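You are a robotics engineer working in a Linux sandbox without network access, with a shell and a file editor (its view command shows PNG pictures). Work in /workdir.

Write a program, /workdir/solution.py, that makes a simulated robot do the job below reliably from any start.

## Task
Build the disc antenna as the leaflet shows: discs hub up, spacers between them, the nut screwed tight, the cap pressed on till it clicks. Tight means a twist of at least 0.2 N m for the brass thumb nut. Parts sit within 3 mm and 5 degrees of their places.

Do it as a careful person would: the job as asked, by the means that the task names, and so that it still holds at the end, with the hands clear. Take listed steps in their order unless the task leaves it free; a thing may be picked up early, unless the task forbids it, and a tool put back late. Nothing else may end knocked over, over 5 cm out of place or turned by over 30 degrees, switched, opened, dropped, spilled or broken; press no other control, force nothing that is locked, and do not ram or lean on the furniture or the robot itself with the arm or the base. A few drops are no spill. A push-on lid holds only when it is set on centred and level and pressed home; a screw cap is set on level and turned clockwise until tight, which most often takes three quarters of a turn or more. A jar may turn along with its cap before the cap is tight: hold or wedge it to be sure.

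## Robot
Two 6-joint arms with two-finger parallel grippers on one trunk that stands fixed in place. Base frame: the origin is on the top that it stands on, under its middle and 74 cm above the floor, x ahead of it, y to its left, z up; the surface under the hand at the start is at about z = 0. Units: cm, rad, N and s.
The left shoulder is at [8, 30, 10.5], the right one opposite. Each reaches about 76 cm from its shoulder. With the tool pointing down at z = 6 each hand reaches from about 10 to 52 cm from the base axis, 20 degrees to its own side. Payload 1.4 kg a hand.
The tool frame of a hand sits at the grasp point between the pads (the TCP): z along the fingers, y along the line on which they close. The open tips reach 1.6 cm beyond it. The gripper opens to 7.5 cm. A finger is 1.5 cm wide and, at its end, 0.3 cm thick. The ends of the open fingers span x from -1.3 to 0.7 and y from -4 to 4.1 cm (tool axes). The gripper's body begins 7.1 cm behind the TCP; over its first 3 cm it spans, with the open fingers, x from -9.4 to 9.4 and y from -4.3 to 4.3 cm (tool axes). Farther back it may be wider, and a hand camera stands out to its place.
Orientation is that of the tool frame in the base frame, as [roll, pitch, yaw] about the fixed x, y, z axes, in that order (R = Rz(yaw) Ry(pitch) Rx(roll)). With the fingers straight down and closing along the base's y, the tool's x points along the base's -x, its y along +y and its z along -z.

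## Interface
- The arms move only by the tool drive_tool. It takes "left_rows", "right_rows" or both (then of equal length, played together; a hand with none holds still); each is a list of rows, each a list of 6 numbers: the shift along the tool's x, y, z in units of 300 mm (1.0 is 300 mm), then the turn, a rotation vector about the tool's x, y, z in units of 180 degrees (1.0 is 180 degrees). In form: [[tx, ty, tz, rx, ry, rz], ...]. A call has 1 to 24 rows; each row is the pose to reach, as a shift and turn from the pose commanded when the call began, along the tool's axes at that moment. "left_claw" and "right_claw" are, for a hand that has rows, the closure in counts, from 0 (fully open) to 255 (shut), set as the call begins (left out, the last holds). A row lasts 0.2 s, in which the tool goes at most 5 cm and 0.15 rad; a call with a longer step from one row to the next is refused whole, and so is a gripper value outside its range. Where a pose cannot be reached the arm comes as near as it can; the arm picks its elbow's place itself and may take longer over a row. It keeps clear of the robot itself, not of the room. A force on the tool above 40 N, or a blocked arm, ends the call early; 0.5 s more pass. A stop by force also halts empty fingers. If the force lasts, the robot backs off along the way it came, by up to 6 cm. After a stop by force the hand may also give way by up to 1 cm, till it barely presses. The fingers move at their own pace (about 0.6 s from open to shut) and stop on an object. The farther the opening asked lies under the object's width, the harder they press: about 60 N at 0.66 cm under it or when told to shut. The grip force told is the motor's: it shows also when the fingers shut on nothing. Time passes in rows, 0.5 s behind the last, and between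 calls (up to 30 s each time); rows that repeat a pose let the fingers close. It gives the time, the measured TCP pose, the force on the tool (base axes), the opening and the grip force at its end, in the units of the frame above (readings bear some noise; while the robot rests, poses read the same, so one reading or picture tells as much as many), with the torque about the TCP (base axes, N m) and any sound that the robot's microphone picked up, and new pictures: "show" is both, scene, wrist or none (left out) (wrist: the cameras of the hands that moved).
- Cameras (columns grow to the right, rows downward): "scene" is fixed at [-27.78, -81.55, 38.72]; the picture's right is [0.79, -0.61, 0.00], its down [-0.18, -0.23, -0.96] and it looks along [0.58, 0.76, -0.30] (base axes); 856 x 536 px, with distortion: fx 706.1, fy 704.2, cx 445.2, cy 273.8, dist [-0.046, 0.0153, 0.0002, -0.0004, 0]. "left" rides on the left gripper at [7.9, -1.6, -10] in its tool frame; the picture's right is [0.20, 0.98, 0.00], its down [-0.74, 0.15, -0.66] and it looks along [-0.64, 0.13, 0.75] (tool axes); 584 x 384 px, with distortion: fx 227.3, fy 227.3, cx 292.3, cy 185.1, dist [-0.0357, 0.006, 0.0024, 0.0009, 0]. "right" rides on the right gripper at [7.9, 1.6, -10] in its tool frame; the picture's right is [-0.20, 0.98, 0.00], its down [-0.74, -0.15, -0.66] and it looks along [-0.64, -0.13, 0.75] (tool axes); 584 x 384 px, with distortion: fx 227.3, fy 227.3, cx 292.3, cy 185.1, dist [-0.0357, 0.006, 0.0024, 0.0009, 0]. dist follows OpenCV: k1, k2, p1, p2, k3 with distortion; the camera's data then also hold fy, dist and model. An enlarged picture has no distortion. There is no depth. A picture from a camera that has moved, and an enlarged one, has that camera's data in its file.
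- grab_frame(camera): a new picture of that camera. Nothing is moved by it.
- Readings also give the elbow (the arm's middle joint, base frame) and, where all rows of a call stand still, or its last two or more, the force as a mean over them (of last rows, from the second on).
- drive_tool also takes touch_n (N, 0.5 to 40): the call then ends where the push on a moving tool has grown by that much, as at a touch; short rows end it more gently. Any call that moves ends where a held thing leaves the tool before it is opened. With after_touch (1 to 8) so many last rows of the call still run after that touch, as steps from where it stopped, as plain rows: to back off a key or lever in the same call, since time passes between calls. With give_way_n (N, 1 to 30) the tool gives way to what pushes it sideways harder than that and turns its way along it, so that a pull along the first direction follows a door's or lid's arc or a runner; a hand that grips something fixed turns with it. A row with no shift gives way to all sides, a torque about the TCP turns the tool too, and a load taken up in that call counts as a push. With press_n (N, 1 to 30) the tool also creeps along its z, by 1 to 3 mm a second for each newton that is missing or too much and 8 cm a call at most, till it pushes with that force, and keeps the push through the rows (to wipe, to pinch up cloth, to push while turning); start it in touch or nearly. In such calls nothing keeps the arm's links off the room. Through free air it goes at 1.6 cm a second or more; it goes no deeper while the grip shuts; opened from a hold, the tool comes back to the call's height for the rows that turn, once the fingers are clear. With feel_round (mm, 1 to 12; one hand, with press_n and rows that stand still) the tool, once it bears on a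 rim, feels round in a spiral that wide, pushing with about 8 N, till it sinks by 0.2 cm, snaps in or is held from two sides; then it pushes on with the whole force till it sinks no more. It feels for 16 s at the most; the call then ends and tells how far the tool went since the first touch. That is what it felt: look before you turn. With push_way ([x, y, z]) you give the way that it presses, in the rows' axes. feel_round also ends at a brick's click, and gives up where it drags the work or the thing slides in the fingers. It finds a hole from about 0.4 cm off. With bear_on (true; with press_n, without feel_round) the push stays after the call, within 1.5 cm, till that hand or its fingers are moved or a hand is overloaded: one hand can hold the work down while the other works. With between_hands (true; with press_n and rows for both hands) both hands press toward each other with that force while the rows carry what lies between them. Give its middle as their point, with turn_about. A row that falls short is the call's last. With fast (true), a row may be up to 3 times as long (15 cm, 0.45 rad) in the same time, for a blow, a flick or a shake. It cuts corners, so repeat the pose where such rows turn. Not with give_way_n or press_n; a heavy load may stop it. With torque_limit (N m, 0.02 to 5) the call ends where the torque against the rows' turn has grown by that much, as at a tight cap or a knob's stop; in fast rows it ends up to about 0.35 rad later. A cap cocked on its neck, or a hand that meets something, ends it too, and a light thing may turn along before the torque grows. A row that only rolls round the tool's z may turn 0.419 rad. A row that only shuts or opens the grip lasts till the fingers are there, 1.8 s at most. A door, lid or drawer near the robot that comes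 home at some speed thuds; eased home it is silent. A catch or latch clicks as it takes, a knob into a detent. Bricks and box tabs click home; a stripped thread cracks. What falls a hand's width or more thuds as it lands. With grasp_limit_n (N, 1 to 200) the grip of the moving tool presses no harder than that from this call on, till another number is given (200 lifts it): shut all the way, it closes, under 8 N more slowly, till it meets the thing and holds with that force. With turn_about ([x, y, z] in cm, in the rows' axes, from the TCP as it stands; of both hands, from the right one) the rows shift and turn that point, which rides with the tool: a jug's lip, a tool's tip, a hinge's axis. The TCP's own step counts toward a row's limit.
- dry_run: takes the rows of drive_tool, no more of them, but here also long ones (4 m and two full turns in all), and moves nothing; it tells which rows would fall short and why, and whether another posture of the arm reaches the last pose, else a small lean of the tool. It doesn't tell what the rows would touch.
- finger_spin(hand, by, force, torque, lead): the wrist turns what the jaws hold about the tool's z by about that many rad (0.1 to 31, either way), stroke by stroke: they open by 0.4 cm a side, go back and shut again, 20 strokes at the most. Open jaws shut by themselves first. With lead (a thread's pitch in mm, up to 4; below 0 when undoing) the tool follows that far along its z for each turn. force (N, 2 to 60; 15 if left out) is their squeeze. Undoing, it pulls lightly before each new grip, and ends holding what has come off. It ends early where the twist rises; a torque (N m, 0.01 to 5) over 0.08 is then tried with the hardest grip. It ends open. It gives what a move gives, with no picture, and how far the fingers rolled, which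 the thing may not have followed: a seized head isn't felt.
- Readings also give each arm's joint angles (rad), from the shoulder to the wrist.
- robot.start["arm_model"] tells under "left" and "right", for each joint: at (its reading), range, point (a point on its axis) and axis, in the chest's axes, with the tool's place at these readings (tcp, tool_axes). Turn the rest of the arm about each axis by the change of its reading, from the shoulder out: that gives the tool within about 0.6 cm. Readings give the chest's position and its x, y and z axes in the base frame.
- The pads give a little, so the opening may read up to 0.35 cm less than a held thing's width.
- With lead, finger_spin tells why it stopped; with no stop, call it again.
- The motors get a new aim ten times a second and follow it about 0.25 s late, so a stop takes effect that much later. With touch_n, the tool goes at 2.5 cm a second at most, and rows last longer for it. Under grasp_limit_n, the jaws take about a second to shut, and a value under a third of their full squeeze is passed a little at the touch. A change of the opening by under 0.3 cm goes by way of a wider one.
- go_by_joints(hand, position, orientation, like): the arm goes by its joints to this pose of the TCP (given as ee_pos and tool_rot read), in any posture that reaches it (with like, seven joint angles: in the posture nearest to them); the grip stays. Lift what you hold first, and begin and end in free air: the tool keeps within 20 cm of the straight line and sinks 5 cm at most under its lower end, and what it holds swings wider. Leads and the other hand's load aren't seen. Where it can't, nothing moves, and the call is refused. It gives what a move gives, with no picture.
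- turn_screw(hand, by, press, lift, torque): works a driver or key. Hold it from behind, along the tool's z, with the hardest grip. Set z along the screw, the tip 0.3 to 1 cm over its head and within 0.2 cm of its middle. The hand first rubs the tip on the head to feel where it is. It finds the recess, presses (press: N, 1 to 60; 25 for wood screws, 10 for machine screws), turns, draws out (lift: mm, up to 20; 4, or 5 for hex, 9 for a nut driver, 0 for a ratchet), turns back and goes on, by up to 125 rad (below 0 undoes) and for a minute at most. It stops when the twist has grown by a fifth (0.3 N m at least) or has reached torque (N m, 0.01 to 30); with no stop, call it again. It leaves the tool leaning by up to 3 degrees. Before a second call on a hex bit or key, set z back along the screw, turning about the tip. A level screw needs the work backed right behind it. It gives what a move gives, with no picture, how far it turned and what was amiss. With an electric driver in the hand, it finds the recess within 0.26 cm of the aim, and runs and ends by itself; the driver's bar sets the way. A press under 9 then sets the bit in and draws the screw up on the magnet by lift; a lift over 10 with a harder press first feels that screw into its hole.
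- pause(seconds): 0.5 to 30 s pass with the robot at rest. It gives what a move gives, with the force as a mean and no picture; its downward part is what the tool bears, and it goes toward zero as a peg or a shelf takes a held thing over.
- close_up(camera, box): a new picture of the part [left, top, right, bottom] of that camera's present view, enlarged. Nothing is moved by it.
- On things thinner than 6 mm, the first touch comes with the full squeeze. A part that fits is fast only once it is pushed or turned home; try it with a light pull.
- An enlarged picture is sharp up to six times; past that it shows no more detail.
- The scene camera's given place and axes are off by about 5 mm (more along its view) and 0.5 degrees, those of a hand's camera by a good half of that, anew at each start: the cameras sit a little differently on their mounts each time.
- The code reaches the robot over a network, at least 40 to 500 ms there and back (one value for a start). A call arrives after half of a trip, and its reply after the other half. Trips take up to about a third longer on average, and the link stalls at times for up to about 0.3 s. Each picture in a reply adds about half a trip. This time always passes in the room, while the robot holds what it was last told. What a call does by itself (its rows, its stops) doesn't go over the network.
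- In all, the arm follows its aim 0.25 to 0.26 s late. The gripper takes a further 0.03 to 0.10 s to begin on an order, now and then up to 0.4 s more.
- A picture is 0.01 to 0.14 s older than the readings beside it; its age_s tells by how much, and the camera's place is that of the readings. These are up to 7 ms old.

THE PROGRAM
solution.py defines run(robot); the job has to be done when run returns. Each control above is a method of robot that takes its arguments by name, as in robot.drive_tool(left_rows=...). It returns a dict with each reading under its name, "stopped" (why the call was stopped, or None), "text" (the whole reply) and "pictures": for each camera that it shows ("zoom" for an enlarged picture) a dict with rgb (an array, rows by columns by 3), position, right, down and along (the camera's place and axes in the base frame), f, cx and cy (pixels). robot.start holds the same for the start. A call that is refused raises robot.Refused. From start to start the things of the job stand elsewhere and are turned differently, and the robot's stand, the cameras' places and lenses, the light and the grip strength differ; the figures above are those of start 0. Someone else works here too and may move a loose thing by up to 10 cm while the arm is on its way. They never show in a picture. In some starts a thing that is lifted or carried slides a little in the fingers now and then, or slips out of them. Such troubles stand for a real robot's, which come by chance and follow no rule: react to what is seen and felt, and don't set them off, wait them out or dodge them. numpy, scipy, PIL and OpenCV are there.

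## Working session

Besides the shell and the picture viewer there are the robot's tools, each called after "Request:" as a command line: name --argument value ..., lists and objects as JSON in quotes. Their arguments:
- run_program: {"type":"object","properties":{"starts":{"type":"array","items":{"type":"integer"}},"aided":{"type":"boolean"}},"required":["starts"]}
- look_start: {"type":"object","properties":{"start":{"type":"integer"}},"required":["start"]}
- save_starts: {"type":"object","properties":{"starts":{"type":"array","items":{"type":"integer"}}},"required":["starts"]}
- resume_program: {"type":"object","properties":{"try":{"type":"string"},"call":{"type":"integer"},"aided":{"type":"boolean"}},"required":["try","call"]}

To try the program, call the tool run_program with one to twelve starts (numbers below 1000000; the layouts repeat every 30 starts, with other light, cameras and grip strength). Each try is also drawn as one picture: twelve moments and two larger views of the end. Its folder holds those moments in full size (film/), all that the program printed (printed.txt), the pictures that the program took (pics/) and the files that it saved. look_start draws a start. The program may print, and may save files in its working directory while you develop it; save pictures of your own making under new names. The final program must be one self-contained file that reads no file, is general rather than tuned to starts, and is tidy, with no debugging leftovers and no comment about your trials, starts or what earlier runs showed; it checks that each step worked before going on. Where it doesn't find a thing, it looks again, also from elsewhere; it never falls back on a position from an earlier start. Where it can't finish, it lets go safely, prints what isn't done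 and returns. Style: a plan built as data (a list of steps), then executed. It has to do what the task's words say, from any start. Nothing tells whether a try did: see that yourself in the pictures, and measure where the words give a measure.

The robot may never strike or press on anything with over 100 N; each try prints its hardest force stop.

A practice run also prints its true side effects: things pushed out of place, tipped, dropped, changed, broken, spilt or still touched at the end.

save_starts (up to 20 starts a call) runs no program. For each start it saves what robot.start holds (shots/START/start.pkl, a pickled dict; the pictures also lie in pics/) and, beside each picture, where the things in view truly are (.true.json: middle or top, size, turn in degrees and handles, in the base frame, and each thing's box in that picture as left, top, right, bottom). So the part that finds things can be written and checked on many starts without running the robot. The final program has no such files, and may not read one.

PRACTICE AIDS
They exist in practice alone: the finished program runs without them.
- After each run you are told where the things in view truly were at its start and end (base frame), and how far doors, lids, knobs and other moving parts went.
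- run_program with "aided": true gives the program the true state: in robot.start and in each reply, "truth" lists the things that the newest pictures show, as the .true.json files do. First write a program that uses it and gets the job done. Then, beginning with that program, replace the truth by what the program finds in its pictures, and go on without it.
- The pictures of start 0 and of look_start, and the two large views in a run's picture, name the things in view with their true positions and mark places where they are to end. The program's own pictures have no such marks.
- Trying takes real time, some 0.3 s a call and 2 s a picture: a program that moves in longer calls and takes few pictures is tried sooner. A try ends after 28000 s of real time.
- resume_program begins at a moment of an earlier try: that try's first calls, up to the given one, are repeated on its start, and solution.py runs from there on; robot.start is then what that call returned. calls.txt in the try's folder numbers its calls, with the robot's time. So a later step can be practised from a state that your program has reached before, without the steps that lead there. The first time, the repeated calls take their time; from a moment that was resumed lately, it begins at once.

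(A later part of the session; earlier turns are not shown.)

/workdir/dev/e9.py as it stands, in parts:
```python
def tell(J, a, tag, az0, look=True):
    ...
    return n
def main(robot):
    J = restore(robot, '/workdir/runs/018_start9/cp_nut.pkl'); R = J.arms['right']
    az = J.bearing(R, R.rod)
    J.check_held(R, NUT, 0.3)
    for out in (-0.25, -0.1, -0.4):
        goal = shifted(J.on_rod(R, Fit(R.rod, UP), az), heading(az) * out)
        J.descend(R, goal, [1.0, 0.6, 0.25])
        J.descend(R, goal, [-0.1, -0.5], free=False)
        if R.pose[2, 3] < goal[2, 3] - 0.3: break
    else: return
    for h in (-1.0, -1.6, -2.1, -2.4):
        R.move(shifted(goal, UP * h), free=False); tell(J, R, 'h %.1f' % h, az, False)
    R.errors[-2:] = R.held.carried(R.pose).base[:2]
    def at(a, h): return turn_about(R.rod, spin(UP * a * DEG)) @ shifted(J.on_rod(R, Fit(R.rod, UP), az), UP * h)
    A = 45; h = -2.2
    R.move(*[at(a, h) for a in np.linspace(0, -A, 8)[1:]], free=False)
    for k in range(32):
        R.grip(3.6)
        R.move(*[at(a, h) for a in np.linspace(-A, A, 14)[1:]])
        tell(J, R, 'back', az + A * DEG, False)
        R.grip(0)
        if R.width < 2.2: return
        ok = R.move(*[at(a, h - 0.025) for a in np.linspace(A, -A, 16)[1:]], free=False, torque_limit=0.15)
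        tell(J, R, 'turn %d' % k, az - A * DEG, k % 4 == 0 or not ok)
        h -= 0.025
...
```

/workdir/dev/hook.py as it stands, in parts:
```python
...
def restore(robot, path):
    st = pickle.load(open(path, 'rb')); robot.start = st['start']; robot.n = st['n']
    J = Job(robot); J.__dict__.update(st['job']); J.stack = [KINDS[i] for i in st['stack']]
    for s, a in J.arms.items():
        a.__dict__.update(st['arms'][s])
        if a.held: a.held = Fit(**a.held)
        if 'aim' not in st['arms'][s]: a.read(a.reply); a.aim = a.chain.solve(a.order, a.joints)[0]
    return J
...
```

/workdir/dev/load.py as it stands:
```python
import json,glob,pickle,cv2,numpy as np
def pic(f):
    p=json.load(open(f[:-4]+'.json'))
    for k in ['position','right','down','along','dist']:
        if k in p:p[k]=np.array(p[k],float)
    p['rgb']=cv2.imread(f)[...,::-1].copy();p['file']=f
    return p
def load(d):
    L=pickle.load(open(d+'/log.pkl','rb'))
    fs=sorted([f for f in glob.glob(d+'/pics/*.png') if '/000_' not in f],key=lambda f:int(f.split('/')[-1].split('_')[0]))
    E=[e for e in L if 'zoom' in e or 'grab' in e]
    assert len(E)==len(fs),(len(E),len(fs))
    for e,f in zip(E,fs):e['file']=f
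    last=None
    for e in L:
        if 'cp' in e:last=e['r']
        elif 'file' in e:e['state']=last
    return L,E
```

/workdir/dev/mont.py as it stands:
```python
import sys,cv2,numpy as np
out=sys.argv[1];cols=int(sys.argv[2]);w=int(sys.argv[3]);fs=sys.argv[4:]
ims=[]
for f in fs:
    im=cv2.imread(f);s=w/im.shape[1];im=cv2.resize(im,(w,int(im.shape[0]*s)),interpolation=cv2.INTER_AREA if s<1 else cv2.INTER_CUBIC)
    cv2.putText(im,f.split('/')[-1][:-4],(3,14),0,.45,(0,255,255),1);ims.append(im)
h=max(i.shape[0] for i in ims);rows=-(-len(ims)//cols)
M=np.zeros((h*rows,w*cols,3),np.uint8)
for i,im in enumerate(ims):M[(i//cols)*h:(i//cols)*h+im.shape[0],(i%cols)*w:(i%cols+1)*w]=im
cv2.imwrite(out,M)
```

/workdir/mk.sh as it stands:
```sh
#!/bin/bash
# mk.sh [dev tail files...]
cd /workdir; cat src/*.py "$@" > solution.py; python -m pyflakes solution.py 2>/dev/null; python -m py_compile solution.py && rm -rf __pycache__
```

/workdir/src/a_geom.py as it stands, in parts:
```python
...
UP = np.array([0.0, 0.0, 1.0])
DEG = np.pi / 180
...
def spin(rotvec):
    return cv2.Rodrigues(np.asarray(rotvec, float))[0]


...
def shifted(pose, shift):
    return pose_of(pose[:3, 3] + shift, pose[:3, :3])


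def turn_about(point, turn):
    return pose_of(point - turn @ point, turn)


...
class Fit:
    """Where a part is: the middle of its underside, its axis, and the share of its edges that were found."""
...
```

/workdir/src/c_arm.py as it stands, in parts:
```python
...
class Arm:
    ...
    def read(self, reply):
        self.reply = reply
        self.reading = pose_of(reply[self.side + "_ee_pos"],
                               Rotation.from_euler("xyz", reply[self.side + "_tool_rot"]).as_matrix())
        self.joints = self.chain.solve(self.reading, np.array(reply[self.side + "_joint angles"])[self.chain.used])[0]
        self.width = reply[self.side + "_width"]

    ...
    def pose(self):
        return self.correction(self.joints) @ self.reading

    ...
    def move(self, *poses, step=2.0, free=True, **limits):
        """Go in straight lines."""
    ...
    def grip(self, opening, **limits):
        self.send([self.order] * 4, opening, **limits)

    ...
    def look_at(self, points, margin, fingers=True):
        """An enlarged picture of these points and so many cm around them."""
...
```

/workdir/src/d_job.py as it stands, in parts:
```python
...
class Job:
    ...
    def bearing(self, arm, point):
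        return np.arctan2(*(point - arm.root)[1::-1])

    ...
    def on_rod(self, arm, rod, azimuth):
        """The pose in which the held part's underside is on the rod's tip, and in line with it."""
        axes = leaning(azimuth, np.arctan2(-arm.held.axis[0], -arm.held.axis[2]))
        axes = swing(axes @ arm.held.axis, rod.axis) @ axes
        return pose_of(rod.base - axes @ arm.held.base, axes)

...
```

```bash
cd /workdir; python dev/mont.py /tmp/m.png 2 780 runs/025_start9/pics/593_zoom.png runs/025_start9/pics/648_zoom.png runs/026_start9/pics/718_zoom.png $(ls runs/026_start9/film/* | tail -1); ls runs/026_start9/film
```

```text
00_635s.png
01_705s.png
02_772s.png
03_797s.png
04_862s.png
05_928s.png
06_993s.png
07_1044s.png
08_1047s.png
09_1048s.png
10_1051s.png
11_1053s.png
```

View /tmp/m.png

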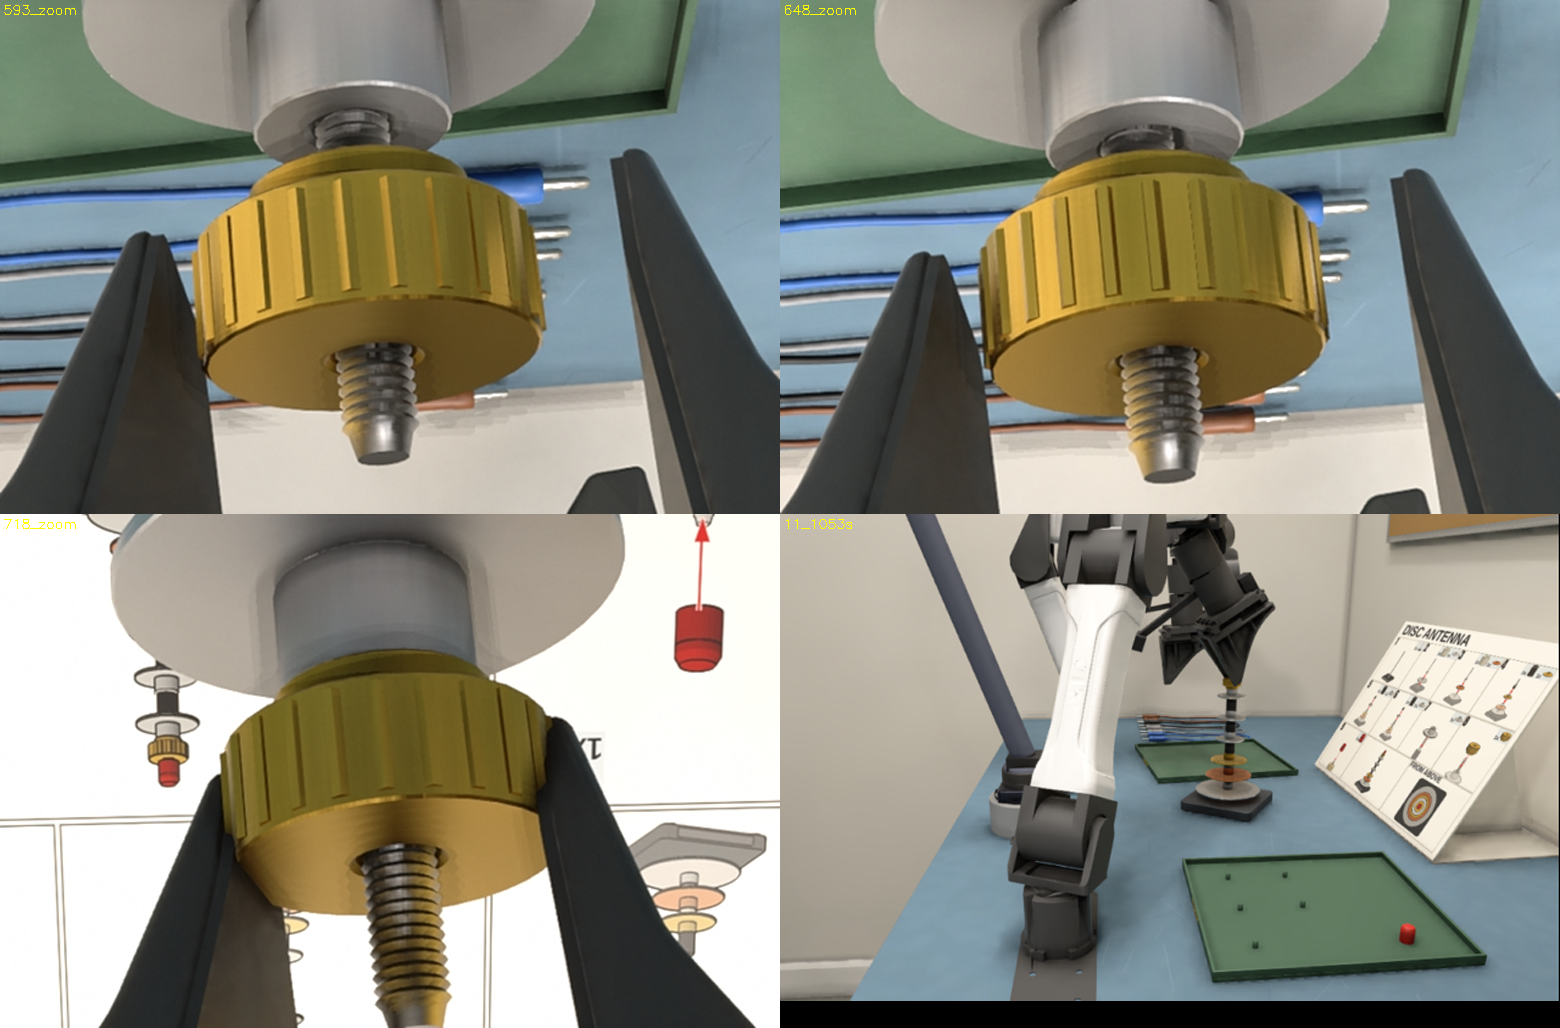

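```bash
cd /workdir; python - <<'E'
s=open('dev/e9.py').read()
a=s.index("def main(robot):")
s=s[:a]+'''def main(robot):
    J = restore(robot, '/workdir/runs/026_start9/cp_set.pkl'); R = J.arms['right']
    az = J.bearing(R, R.rod); h = -2.8
    def at(a, h): return turn_about(R.rod, spin(UP * a * DEG)) @ shifted(J.on_rod(R, Fit(R.rod, UP), az), UP * h)
    A = 45; now = -38
    for k in range(3):
        R.grip(3.6)
        R.move(*[at(a, h) for a in np.linspace(now, A, 14)[1:]])
        R.look_at([R.rod + UP * (h + 0.7)], 2.0)
        R.grip(0); tell(J, R, 'shut', az + A * DEG)
        if R.width < 2.1: return
        for i, a in enumerate(np.arange(A - 5, -A - 1, -5)):
            R.move(at(a, h), free=False); now = a
            lag = (np.arctan2(R.pose[1, 2], R.pose[0, 2]) - az) / DEG - a
            tell(J, R, '%3.0f lag %.1f' % (a, lag), az + a * DEG, i % 3 == 2)
            if lag > 8: break
'''
open('dev/e12.py','w').write(s)
E
./mk.sh dev/hook.py dev/e12.py
```

```text
(no output)
```

Request:
resume_program --try "026_start9" --call 661 --aided true

```text
start 9: the program ran to its end; ended at 1141 s after 90 calls; force stops 0; side effects: da nut is still touched; picture: runs/027_start9/film.png
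truly, at the start (base frame, cm): antenna foot middle [28.7, 5.8, 10.4], turned 148.0 degrees; large silver disc middle [35.0, 35.4, 1.0], turned -83.0 degrees; short white spacer middle [24.7, -17.1, 1.0], turned -180.0 degrees; copper disc middle [37.4, 25.0, 1.0], turned -83.0 degrees; short white spacer middle [24.1, -25.8, 1.0], turned -91.0 degrees; gold disc middle [23.3, 35.2, 1.0], turned -83.0 degrees; long black spacer middle [24.0, -32.8, 1.4], turned -91.0 degrees; small silver disc middle [23.8, 23.0, 1.0], turned -83.0 degrees; long black spacer middle [30.8, -18.9, 1.4], turned -91.0 degrees; small silver disc middle [26.2, 29.0, 1.0], turned -173.0 degrees; long black spacer middle [30.7, -25.9, 1.4], turned -91.0 degrees; small silver disc middle [38.0, -19.1, 1.0], turned 148.0 degrees; brass thumb nut middle [38.7, -27.2, 1.1], turned -91.0 degrees; red tip cap middle [38.6, -33.4, 1.2], turned -91.0 degrees; spacer tray middle [31.9, -25.9, 0.6], turned -91.0 degrees; disc tray middle [30.2, 30.0, 0.6], turned -83.0 degrees
truly, at the end (base frame, cm): antenna foot middle [27.3, 6.0, 10.4], turned 103.0 degrees; large silver disc middle [27.3, 6.1, 3.2], turned 171.0 degrees; copper disc middle [27.4, 6.1, 5.4], turned -174.0 degrees; short white spacer middle [27.3, 6.1, 6.6], turned -66.0 degrees; gold disc middle [27.3, 6.1, 7.7], turned 113.0 degrees; long black spacer middle [27.3, 6.0, 9.3], turned -41.0 degrees; small silver disc middle [27.3, 6.0, 14.1], turned 155.0 degrees; long black spacer middle [27.3, 6.0, 15.7], turned -124.0 degrees; small silver disc middle [27.3, 6.1, 10.9], turned 49.0 degrees; long black spacer middle [27.4, 6.0, 12.5], turned -96.0 degrees; small silver disc middle [27.3, 6.0, 17.3], turned 117.0 degrees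; brass thumb nut middle [27.3, 6.0, 18.6], turned 102.0 degrees; red tip cap middle [38.6, -33.6, 1.2], turned -90.0 degrees; disc tray middle [30.2, 30.0, 0.6], turned -83.0 degrees; blue test plug middle [20.9, 45.5, 0.6], turned 90.0 degrees; blue test plug middle [20.9, 49.5, 0.6], turned 90.0 degrees
2.41 | [[28.0, 5.6, 18.6], 0, 138.0] [[28.0, 5.6, 10.4], 0, 139.0]
 40 lag 3.7 nut-rod [-0.07  0.61 -2.83] tilt [ 0.15 -0.43] F [ 0.97 -6.77  8.  ] T [0.2  0.13 0.99] w 2.42 | None None
 35 lag 3.2 nut-rod [-0.11  0.5  -2.84] tilt [-0.22 -0.22] F [ 3.31 -5.32  6.9 ] T [0.14 0.16 0.91] w 2.42 | None None
 30 lag 3.4 nut-rod [-0.08  0.47 -2.84] tilt [ 0.03 -0.1 ] F [ 2.96 -5.16  7.4 ] T [0.13 0.2  0.83] w 2.46 | [[28.0, 5.6, 18.6], 0, 138.0] [[28.0, 5.6, 10.4], 0, 139.0]
 25 lag 3.2 nut-rod [-0.02  0.46 -2.86] tilt [ 0.19 -0.19] F [ 2.86 -3.84  7.  ] T [0.1  0.14 0.66] w 2.47 | None None
 20 lag 2.6 nut-rod [ 0.04  0.42 -2.86] tilt [ 0.1  -0.13] F [ 4.42 -3.19  6.2 ] T [-0.08 -0.01  0.52] w 2.41 | None None
 15 lag 2.4 nut-rod [-0.11  0.39 -2.88] tilt [ 0.31 -0.22] F [ 0.53 -0.67  4.5 ] T [-0.21 -0.05  0.37] w 2.36 | [[28.0, 5.6, 18.6], 0, 138.0] [[28.0, 5.6, 10.4], 0, 139.0]
 10 lag 2.4 nut-rod [-0.2   0.37 -2.88] tilt [0.2  0.01] F [ 0.02 -0.32  1.3 ] T [-0.05 -0.02  0.49] w 2.29 | None None
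  5 lag 4.4 nut-rod [-0.18  0.44 -2.87] tilt [-0.03  0.08] F [ 5.81 -3.71  8.2 ] T [0.22 0.35 1.03] w 2.29 | None None
  0 lag 4.9 nut-rod [-0.24  0.46 -2.88] tilt [-0.07  0.19] F [ 0.79 -2.7   4.9 ] T [0.17 0.13 1.12] w 2.3 | [[27.8, 5.6, 18.6], 0, 134.0] [[27.8, 5.6, 10.4], 0, 135.0]
 -5 lag 4.8 nut-rod [-0.41  0.51 -2.87] tilt [0.04 0.51] F [ 2.25 -0.78 -0.3 ] T [-0.09  0.27  0.75] w 2.35 | None None
-10 lag 5.7 nut-rod [-0.5   0.55 -2.91] tilt [0.1  0.79] F [-3.81 -3.68 -0.3 ] T [0.17 0.02 1.15] w 2.35 | None None
-15 lag 5.7 nut-rod [-0.61  0.62 -2.92] tilt [0.22 1.21] F [1.44 0.85 6.1 ] T [0.06 0.12 1.05] w 2.36 | [[27.4, 5.7, 18.6], 0, 121.0] [[27.4, 5.7, 10.4], 0, 122.0]
-20 lag 5.9 nut-rod [-0.67  0.64 -2.9 ] tilt [0.09 1.1 ] F [-6.91 -3.67  0.  ] T [0.16 0.06 1.21] w 2.35 | None None
-25 lag 5.7 nut-rod [-0.67  0.61 -2.92] tilt [0.1  1.24] F [-7.29 -3.34  0.2 ] T [-0.04  0.1   1.06] w 2.35 | None None
-30 lag 5.9 nut-rod [-0.67  0.61 -2.89] tilt [0.13 1.28] F [-5.63 -4.2  -0.6 ] T [0.08 0.06 1.14] w 2.36 | [[27.3, 5.9, 18.6], 0, 109.0] [[27.3, 5.9, 10.4], 0, 111.0]
-35 lag 5.5 nut-rod [-0.65  0.61 -2.91] tilt [0.06 1.29] F [-5.79 -5.74  0.2 ] T [0.15 0.1  1.13] w 2.39 | None None
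-40 lag 5.5 nut-rod [-0.62  0.55 -2.89] tilt [0.07 1.33] F [-5.29 -6.32  0.2 ] T [0.16 0.08 1.09] w 2.43 | None None
-45 lag 4.8 nut-rod [-0.58  0.48 -2.86] tilt [0.15 1.1 ] F [-4.99 -6.6   0.8 ] T [0.12 0.   1.  ] w 2.41 | [[27.3, 6.0, 18.6], 0, 102.0] [[27.3, 6.0, 10.4], 0, 103.0]
```

```bash
cd /workdir; cat $(ls -d runs/* | tail -1)/printed.txt | sed 's/None None//; s/nut-rod//' | head -42
```

```text
shut  [-0.21 -0.09 -3.07] tilt [-0.03  0.57] F [-4.77  6.85  0.4 ] T [-0.07 -0.01 -0.08] w 2.42 | [[28.7, 5.8, 18.6], 0, -45.0] [[28.7, 5.8, 10.4], 0, 148.0]
 40 lag 0.3  [-0.17 -0.02 -3.01] tilt [-0.21  0.41] F [ 3.13 -8.85  5.4 ] T [ 0.11 -0.08  0.26] w 2.42 | 
 35 lag 0.0  [-0.18 -0.03 -3.02] tilt [-0.33  0.43] F [ 4.84 -7.18  5.1 ] T [ 0.03 -0.07  0.25] w 2.42 | 
 30 lag -0.0  [-0.19 -0.01 -3.03] tilt [-0.31  0.49] F [ 4.77 -7.17  4.8 ] T [ 0.14 -0.12  0.24] w 2.42 | [[28.7, 5.8, 18.6], 0, -60.0] [[28.7, 5.8, 10.4], 0, 147.0]
 25 lag 0.1  [-0.2  -0.02 -3.05] tilt [-0.29  0.53] F [ 4.62 -5.62  4.1 ] T [ 0.06 -0.14  0.24] w 2.42 | 
 20 lag 0.3  [-0.19 -0.   -3.03] tilt [-0.35  0.8 ] F [ 4.14 -5.1   2.4 ] T [ 0.15 -0.14  0.25] w 2.42 | 
 15 lag 0.1  [-0.2  -0.01 -3.03] tilt [-0.4   0.62] F [ 6.54 -4.3   3.8 ] T [0.03 0.04 0.26] w 2.4 | [[28.7, 5.8, 18.6], 0, -75.0] [[28.7, 5.8, 10.4], 0, 147.0]
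 10 lag 0.4  [-0.18 -0.04 -3.02] tilt [-0.47  0.58] F [ 7.45 -3.26  5.1 ] T [-0.04  0.05  0.26] w 2.4 | 
  5 lag 0.5  [-0.18 -0.04 -3.03] tilt [-0.52  0.73] F [ 7.31 -2.92  4.4 ] T [0.   0.   0.27] w 2.4 | 
  0 lag 0.3  [-0.2  -0.02 -3.03] tilt [-0.55  0.68] F [ 7.11 -1.6   3.6 ] T [-0.01  0.07  0.31] w 2.4 | [[28.7, 5.8, 18.6], 0, -89.0] [[28.7, 5.8, 10.4], 0, 147.0]
 -5 lag 0.1  [-0.22 -0.03 -3.02] tilt [-0.65  0.63] F [ 5.64 -1.06  0.5 ] T [-0.02  0.21  0.32] w 2.4 | 
-10 lag 0.4  [-0.19 -0.07 -3.05] tilt [-0.62  0.69] F [ 2.54 -0.23  2.7 ] T [-0.01  0.1   0.35] w 2.4 | 
-15 lag 0.3  [-0.23 -0.07 -3.04] tilt [-0.62  0.56] F [7.56 1.66 3.8 ] T [0.   0.21 0.34] w 2.4 | [[28.7, 5.7, 18.6], 0, -104.0] [[28.7, 5.7, 10.4], 0, 147.0]
-20 lag 0.6  [-0.24 -0.08 -3.06] tilt [-0.53  0.71] F [-4.18 -3.86 -0.2 ] T [-0.11 -0.    0.35] w 2.4 | 
-25 lag 0.6  [-0.26 -0.03 -3.06] tilt [-0.5   0.79] F [-2.33 -4.09 -0.5 ] T [0.04 0.15 0.37] w 2.4 | 
-30 lag 0.3  [-0.38  0.03 -3.04] tilt [-0.54  0.79] F [-6.01 -6.92 -2.2 ] T [ 0.25 -0.11  0.37] w 2.4 | [[28.5, 5.7, 18.6], 0, -119.0] [[28.5, 5.7, 10.4], 0, 145.0]
-35 lag 1.2  [-0.39  0.03 -3.04] tilt [-0.42  0.81] F [-3.39 -4.88 -0.3 ] T [0.04 0.25 0.4 ] w 2.4 | 
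-40 lag 0.2  [-0.37 -0.01 -3.05] tilt [-0.44  1.09] F [-3.7  -5.56  0.5 ] T [ 0.28 -0.15  0.34] w 2.4 | 
-45 lag 0.8  [-0.41 -0.01 -3.07] tilt [-0.41  0.94] F [-2.77 -7.69 -0.4 ] T [-0.    0.27  0.37] w 2.4 | [[28.5, 5.7, 18.6], 0, -134.0] [[28.5, 5.7, 10.4], 0, 145.0]
shut  [-0.07  0.05 -2.9 ] tilt [0.27 0.54] F [-3.63  6.91  0.3 ] T [-0.1   0.01 -0.07] w 2.43 | [[28.5, 5.7, 18.6], 0, -134.0] [[28.5, 5.7, 10.4], 0, 145.0]
 40 lag 0.9  [ 0.03  0.14 -2.89] tilt [-0.16 -0.1 ] F [ 2.25 -7.03  5.7 ] T [ 0.1  -0.19  0.34] w 2.43 | 
 35 lag 0.7  [-0.    0.15 -2.89] tilt [-0.15  0.03] F [ 1.78 -5.97  4.9 ] T [ 0.18 -0.16  0.36] w 2.43 | 
 30 lag 1.0  [-0.02  0.11 -2.9 ] tilt [-0.24 -0.29] F [ 3.23 -4.54  5.6 ] T [-0.05  0.07  0.35] w 2.43 | [[28.5, 5.7, 18.6], 0, -148.0] [[28.5, 5.7, 10.4], 0, 145.0]
 25 lag 0.9  [-0.05  0.12 -2.9 ] tilt [-0.2  -0.08] F [ 4.26 -5.26  6.7 ] T [ 0.06 -0.11  0.38] w 2.43 | 
 20 lag 1.3  [-0.07  0.1  -2.88] tilt [-0.16  0.02] F [ 5.41 -4.81  5.3 ] T [ 0.03 -0.04  0.39] w 2.43 | 
 15 lag 0.9  [-0.08  0.08 -2.91] tilt [-0.31 -0.1 ] F [ 5.38 -2.68  5.2 ] T [-0.02  0.02  0.43] w 2.43 | [[28.5, 5.7, 18.6], 0, -163.0] [[28.5, 5.7, 10.4], 0, 145.0]
 10 lag 0.8  [-0.08  0.1  -2.91] tilt [-0.3  -0.06] F [ 5.18 -3.78  5.9 ] T [ 0.07 -0.    0.43] w 2.41 | 
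  5 lag 1.0  [-0.09  0.09 -2.91] tilt [-0.25  0.03] F [ 5.74 -2.51  5.7 ] T [0.09 0.   0.41] w 2.4 | 
  0 lag 1.1  [-0.08  0.09 -2.93] tilt [-0.33 -0.28] F [ 6.26 -2.5   6.7 ] T [-0.01  0.2   0.47] w 2.4 | [[28.5, 5.7, 18.6], 0, -178.0] [[28.5, 5.7, 10.4], 0, 145.0]
 -5 lag 1.0  [-0.16  0.14 -2.93] tilt [-0.32  0.12] F [-7.4  -2.21 -1.9 ] T [ 0.17 -0.2   0.45] w 2.39 | 
-10 lag 1.0  [-0.2   0.12 -2.92] tilt [-0.3  0.1] F [-7.21 -3.56 -1.5 ] T [ 0.3  -0.35  0.47] w 2.39 | 
-15 lag 1.2  [-0.28  0.11 -2.94] tilt [-0.34  0.16] F [-7.35 -4.55  0.3 ] T [ 0.27 -0.23  0.48] w 2.39 | [[28.4, 5.6, 18.6], 0, 167.0] [[28.4, 5.6, 10.4], 0, 143.0]
-20 lag 1.5  [-0.33  0.08 -2.92] tilt [-0.24  0.49] F [-4.06 -3.7   0.3 ] T [0.04 0.21 0.52] w 2.39 | 
-25 lag 1.6  [-0.33  0.04 -2.92] tilt [-0.23  0.35] F [-3.2  -3.78  0.3 ] T [-0.05  0.2   0.48] w 2.39 | 
-30 lag 1.3  [-0.43  0.09 -2.93] tilt [-0.19  0.92] F [-6.42 -7.05 -0.1 ] T [ 0.29 -0.16  0.49] w 2.39 | [[28.2, 5.6, 18.6], 0, 153.0] [[28.2, 5.6, 10.4], 0, 141.0]
-35 lag 2.0  [-0.45  0.06 -2.93] tilt [-0.18  0.72] F [-5.45 -5.99 -0.9 ] T [-0.    0.29  0.53] w 2.39 | 
-40 lag 1.4  [-0.48  0.07 -2.93] tilt [-0.24  0.72] F [-5.   -8.09  0.2 ] T [ 0.37 -0.08  0.5 ] w 2.39 | 
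-45 lag 1.2  [-0.52  0.05 -2.91] tilt [-0.32  0.94] F [-5.87 -8.76 -0.6 ] T [ 0.48 -0.23  0.53] w 2.39 | [[28.0, 5.7, 18.6], 0, 138.0] [[28.0, 5.7, 10.4], 0, 139.0]
shut  [-0.13  0.57 -2.82] tilt [0.98 0.19] F [ 2.89 -2.26  5.8 ] T [0.21 0.12 0.06] w 2.41 | [[28.0, 5.6, 18.6], 0, 138.0] [[28.0, 5.6, 10.4], 0, 139.0]
 40 lag 3.7  [-0.07  0.61 -2.83] tilt [ 0.15 -0.43] F [ 0.97 -6.77  8.  ] T [0.2  0.13 0.99] w 2.42 | 
 35 lag 3.2  [-0.11  0.5  -2.84] tilt [-0.22 -0.22] F [ 3.31 -5.32  6.9 ] T [0.14 0.16 0.91] w 2.42 | 
 30 lag 3.4  [-0.08  0.47 -2.84] tilt [ 0.03 -0.1 ] F [ 2.96 -5.16  7.4 ] T [0.13 0.2  0.83] w 2.46 | [[28.0, 5.6, 18.6], 0, 138.0] [[28.0, 5.6, 10.4], 0, 139.0]
```

```bash
cd /workdir
tail -64 runs/018_start9/printed.txt | cut -c1-200; ls runs/018_start9/o*rod.jpg | tail -8
```

```text
      learn [-0.05  0.04  0.47] chi 1.1
  down 1.5899999999999999 [-0.06  0.05 -0.02  0.29 -0.11 -0.33] [-2.11  0.96  2.8 ]
inspect small silver disc score 0.75 [-0.08 -0.07  0.09] [-0.15  0.03  0.  ]
      learn [-0.09  0.15 -0.03] chi 0.5
  down 0.9 [ 0.09  0.02  0.12  0.31 -0.18 -0.46] [-1.63  0.81  3.2 ]
  down 0.4 [ 0.01  0.08  0.05  0.13  0.02 -0.06] [-1.9  -0.05  3.  ]
  down 0 [ 0.02 -0.    0.    0.05  0.15 -0.01] [0.59 0.55 6.1 ]
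gripped 1.43 53.7 [ 0.16  0.01  0.07 -0.06 -0.21  0.02]
held score 0.75 [ 0.71 -0.01  1.84] [ 0.07 -0.01 -0.03] [ 0.1   0.27 -0.06] 1.43
held score 0.76 [ 0.71 -0.01  1.85] [ 0. -0.  0.] [-0.07  0.13  0.04] 1.43
rod score 16.0 out/side/up [-0.04  0.06  0.02] tilt [0.05 0.01 0.  ] eye [-12.73  -2.88   7.82]
      learn [ 0.07  0.   -0.02 -0.02 -0.05] chi 1.6
      -> [0.   0.05 0.  ] [-0.02  0.05  0.  ] [28.82  5.25 20.7 ]
rod score 18.0 out/side/up [ 0.01 -0.01  0.02] tilt [-0.05 -0.01  0.  ] eye [-12.95  -2.93   1.57]
      learn [-0.01 -0.01 -0.02  0.02  0.04] chi 0.1
      -> [ 0.01 -0.01  0.  ] [ 0.01 -0.01  0.  ] [28.83  5.25 20.7 ]
  down 1.3 [-0.24 -0.06 -0.42  0.28  1.   -0.13] [ 8.07 -0.13  6.4 ]
rod score 16.0 out/side/up [-0.01  0.07  0.07] tilt [ 0. -0.  0.] eye [-12.86   1.66   7.24]
      learn [ 0.06 -0.03 -0.07 -0.   -0.  ] chi 1.8
      -> [-0.02  0.05  0.02] [0.   0.05 0.02] [28.81  5.23 20.7 ]
  down 0.9 [-0.08  0.17 -0.05  0.21  0.31  0.3 ] [ 7.95 -1.06  5.4 ]
  down 0.55 [0.01 0.08 0.09 0.17 0.32 0.21] [7.64 0.53 5.5 ]
  down 0.25 [ 0.02 -0.02 -0.09  0.09 -0.06  0.2 ] [ 8.45 -0.37  6.  ]
held score 0.76 [ 0.7  -0.01  1.85] [-0.01  0.    0.01] [-0.08 -0.07  0.05] 1.43
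  down -0.1 [ 0.01  0.06  0.03 -0.02 -0.24  0.24] [6.75 0.43 6.9 ]
  down -0.4 [-0.04  0.03  0.16 -0.03 -0.4   0.19] [ 3.32 -0.71  3.1 ]
  down -0.7 [-0.06  0.04  0.12 -0.06 -0.12  0.21] [-1.85  0.47  0.2 ]
  down -3.650000000000001 [-0.08  0.09 -0.19 -0.02  0.3   0.26] [ 7.79 -0.45  4.  ]
held score 0.75 [ 0.7  -0.01  1.84] [ 0.    0.   -0.01] [-0.02 -0.1   0.01] 1.43
checkpoint stack call 493
sighting 0 2.1118612 [ 37.92 -28.25   0.4 ]
inspect brass thumb nut score 0.89 [-0.16 -0.17  0.41] [ 0.05 -0.09  0.  ]
      learn [-0.41 -0.05  0.09] chi 6.0
azimuth 0.0 2.0 lean 32.0
inspect brass thumb nut score 0.88 [-0.03  0.09  0.18] [-0.13 -0.28  0.  ]
      learn [-0.18  0.13  0.28] chi 1.8
  down 1.7499999999999998 [-0.11 -0.07 -0.08  0.09  0.28  0.09] [ 3.59 -0.38  2.6 ]
inspect brass thumb nut score 0.84 [-0.04 -0.    0.17] [-0.23 -0.33  0.  ]
      learn [-0.17  0.23  0.33] chi 1.9
  down 0.9 [ 0.1  -0.04  0.09  0.09 -0.03  0.13] [-0.79 -1.66  4.3 ]
  down 0.4 [ 0.06  0.03  0.16  0.07 -0.16  0.12] [-0.56 -1.07  3.5 ]
  down 0 [-0.    0.02 -0.04  0.08 -0.05  0.06] [-0.34 -0.68  2.6 ]
gripped 2.47 53.8 [ 0.03  0.03 -0.05 -0.42 -0.23 -0.3 ]
held score 0.79 [0.69 0.03 1.87] [ 0.07  0.05 -0.02] [-0.6  -0.18  0.37] 2.47
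held score 0.77 [0.69 0.02 1.89] [-0.01 -0.01  0.02] [ 0.1   0.06 -0.06] 2.47
rod score 9.1 out/side/up [-0.17 -0.05  0.38] tilt [0.02 0.   0.  ] eye [-12.41  -2.7    8.05]
      learn [ 0.05  0.17 -0.38 -0.01 -0.02] chi 18.1
      -> [-0.06 -0.03  0.09] [-0.06 -0.03  0.09] [28.87  5.19 20.7 ]
rod score 12.6 out/side/up [ 0.01 -0.04  0.09] tilt [-0.07 -0.02  0.  ] eye [-13.2   -2.94   1.78]
      learn [-0.04  0.01 -0.09  0.02  0.07] chi 1.4
      -> [ 0.01 -0.04  0.02] [ 0.01 -0.03  0.02] [28.88  5.18 20.7 ]
  down 1.3 [-0.37 -0.08 -0.25 -0.05  1.25 -0.03] [6.89 0.78 3.4 ]
rod score 10.5 out/side/up [-0.08 -0.12  0.18] tilt [ 0.04 -0.01  0.  ] eye [-12.98   1.64   7.51]
      learn [-0.05  0.13 -0.18 -0.03 -0.03] chi 8.9
      -> [-0.02 -0.1   0.04] [-0.04 -0.1   0.04] [28.89  5.2  20.7 ]
  down 0.9 [-0.14 -0.03 -0.16  0.08  0.6  -0.1 ] [9.13 0.84 5.7 ]
  down 0.55 [-0.1   0.   -0.03  0.03 -0.02 -0.09] [ 7.9  -0.57  5.7 ]
  down 0.25 [-0.05  0.02 -0.08  0.04  0.11  0.02] [-2.08  0.07 -5.  ]
held score 0.80 [0.69 0.02 1.88] [ 0.01  0.   -0.01] [ 0.01 -0.05 -0.01] 2.47
rod score 10.3 out/side/up [ 0.07 -0.06  0.34] tilt [ 0.04 -0.    0.  ] eye [-12.77   1.64   6.53]
      learn [-0.09 -0.03 -0.34 -0.02 -0.03] chi 16.0
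      -> [ 0.07 -0.03  0.1 ] [ 0.06 -0.05  0.1 ] [28.88  5.21 20.7 ]
checkpoint nut call 522
end
runs/018_start9/o0442_rod.jpg
runs/018_start9/o0472_rod.jpg
runs/018_start9/o0474_rod.jpg
runs/018_start9/o0478_rod.jpg
runs/018_start9/o0511_rod.jpg
runs/018_start9/o0513_rod.jpg
runs/018_start9/o0517_rod.jpg
runs/018_start9/o0522_rod.jpg
```

```bash
cd /workdir; ls runs/025_start9/o*; python dev/mont.py /tmp/m.png 2 900 runs/025_start9/o0523_held.jpg runs/018_start9/o0513_rod.jpg runs/018_start9/o0522_rod.jpg runs/018_start9/o0511_rod.jpg; cat dev/dims.py dev/views.py
```

```text
runs/025_start9/o0523_held.jpg
runs/025_start9/o0523_held.pkl
import sys;sys.path[:0]=['dev','src']
from load import *
exec(open('src/a_geom.py').read()+open('src/b_shapes.py').read())
np.set_printoptions(precision=3,suppress=True,linewidth=200)
def view(p): return View(p,p['position'],np.stack([p['right'],p['down'],p['along']],1))
def disc(r): return Solid([(r,r,0,.15),(.8,.8,.15,1.2)],[(.36,1.2)])
S={'large silver disc':disc(4.8),'copper disc':disc(3.4),'gold disc':disc(2.7),'small silver disc':disc(2.1),
'short white spacer':Solid([(.75,.75,0,1.1)],[(.36,1.1)]),'long black spacer':Solid([(.75,.75,0,2.)],[(.36,2.)]),
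'brass thumb nut':Solid([(.8,.8,0,.4),(1.3,1.3,.4,1.4)],[(.33,1.4)]),'red tip cap':Solid([(.7,.7,0,1.35),(.7,.5,1.35,1.6)])}
def draw(v,solid,fit,k=2,col=(255,0,255)):
    im=cv2.resize(v.picture['rgb'][...,::-1],None,fx=k,fy=k,interpolation=cv2.INTER_CUBIC)
    P,_=solid.edges(fit.base,fit.axis,v.eye,6/v.scale(fit.base))
    px=(v.project(P)+.5)*k-.5
    for x,y in px: cv2.circle(im,(int(x*16),int(y*16)),12,col,-1,cv2.LINE_AA,4)
    lo=np.maximum(px.min(0)-20,0).astype(int);hi=(px.max(0)+20).astype(int)
    return im[lo[1]:hi[1],lo[0]:hi[0]]
def mont(ims,f,cols=4,w=400,h=300):
    M=np.zeros((-(-len(ims)//cols)*h,cols*w,3),np.uint8)
    for i,im in enumerate(ims):
        if im.size==0: continue
        s=min(w/im.shape[1],h/im.shape[0]);im=cv2.resize(im,None,fx=s,fy=s,interpolation=cv2.INTER_AREA if s<1 else cv2.INTER_CUBIC)[:h,:w]
        M[i//cols*h:i//cols*h+im.shape[0],i%cols*w:i%cols*w+im.shape[1]]=im
    cv2.imwrite(f,M)
import sys; sys.path[:0]=['dev']
from dims import *
def saved(f):
    d=pickle.load(open(f,'rb')); v=View(d['picture'],d['eye'],d['axes']); v.blocked=np.float32(d['blocked']); v.tool=d['tool']
    return v,[Fit(*x) for x in d['fits']]
```

View /tmp/m.png

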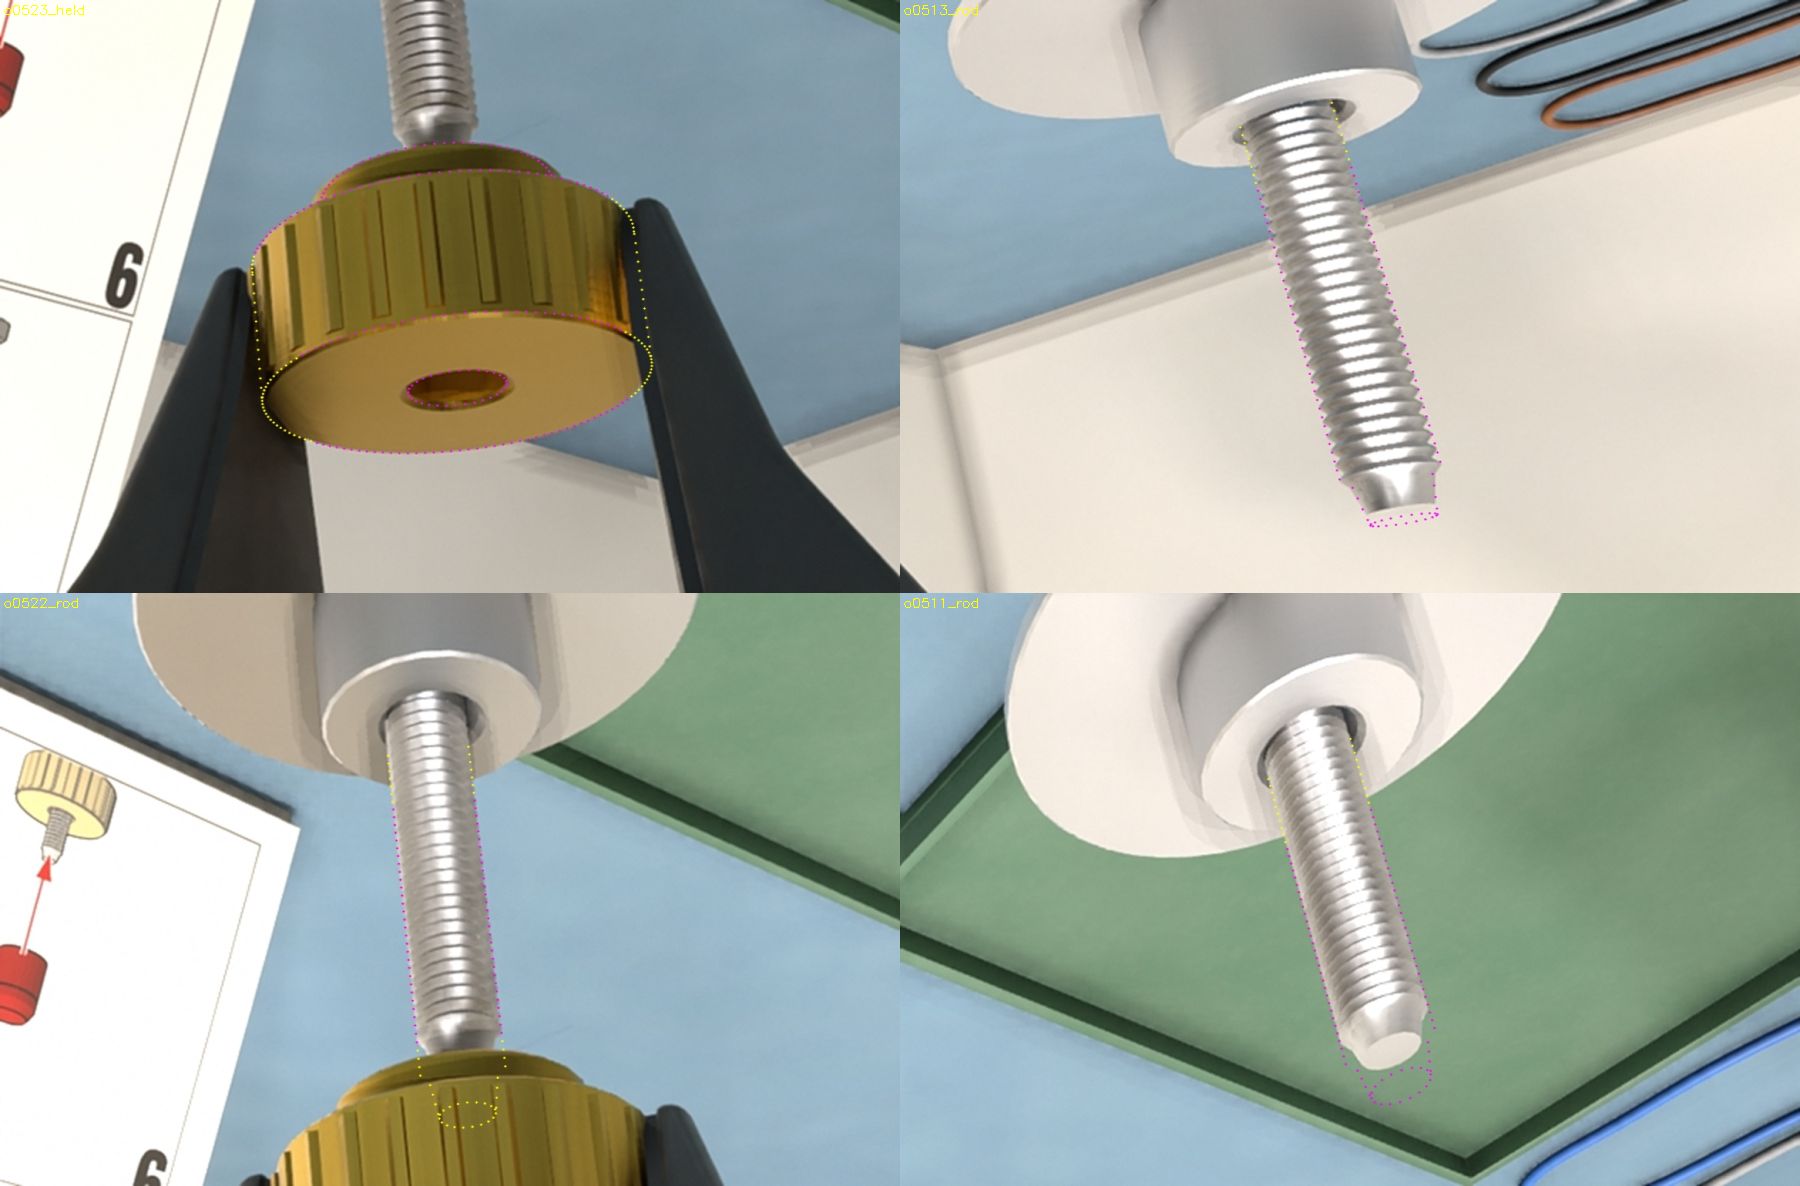

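```bash
cd /workdir; ls runs/021_start9/pics/*zoom.png runs/027_start9/pics/*zoom.png; cat dev/load.py; cat runs/025_start9/pics/593_zoom.json | head -40; python - <<'E'
import cv2,numpy as np
a=cv2.imread('/workdir/runs/025_start9/pics/593_zoom.png'); b=cv2.imread('/workdir/runs/025_start9/pics/574_zoom.png')
cv2.imwrite('/tmp/m.png',np.hstack([cv2.resize(a[90:360,130:430],None,fx=3.2,fy=3.2,interpolation=cv2.INTER_CUBIC),cv2.resize(b[60:330,150:450],None,fx=3.2,fy=3.2,interpolation=cv2.INTER_CUBIC)]))
E
```

```text
runs/021_start9/pics/574_zoom.png
runs/021_start9/pics/575_zoom.png
runs/021_start9/pics/600_zoom.png
runs/027_start9/pics/723_zoom.png
runs/027_start9/pics/727_zoom.png
runs/027_start9/pics/757_zoom.png
runs/027_start9/pics/787_zoom.png
import json,glob,pickle,cv2,numpy as np
def pic(f):
    p=json.load(open(f[:-4]+'.json'))
    for k in ['position','right','down','along','dist']:
        if k in p:p[k]=np.array(p[k],float)
    p['rgb']=cv2.imread(f)[...,::-1].copy();p['file']=f
    return p
def load(d):
    L=pickle.load(open(d+'/log.pkl','rb'))
    fs=sorted([f for f in glob.glob(d+'/pics/*.png') if '/000_' not in f],key=lambda f:int(f.split('/')[-1].split('_')[0]))
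    E=[e for e in L if 'zoom' in e or 'grab' in e]
    assert len(E)==len(fs),(len(E),len(fs))
    for e,f in zip(E,fs):e['file']=f
    last=None
    for e in L:
        if 'cp' in e:last=e['r']
        elif 'file' in e:e['state']=last
    return L,E
{"position": [29.07, -7.02, 24.46], "right": [-0.9857, -0.0218, 0.1675], "down": [0.1566, 0.2539, 0.9545], "along": [-0.0634, 0.967, -0.2468], "f": 1333.7, "cx": 297.0, "cy": 314.2, "age_s": 0.117}
```

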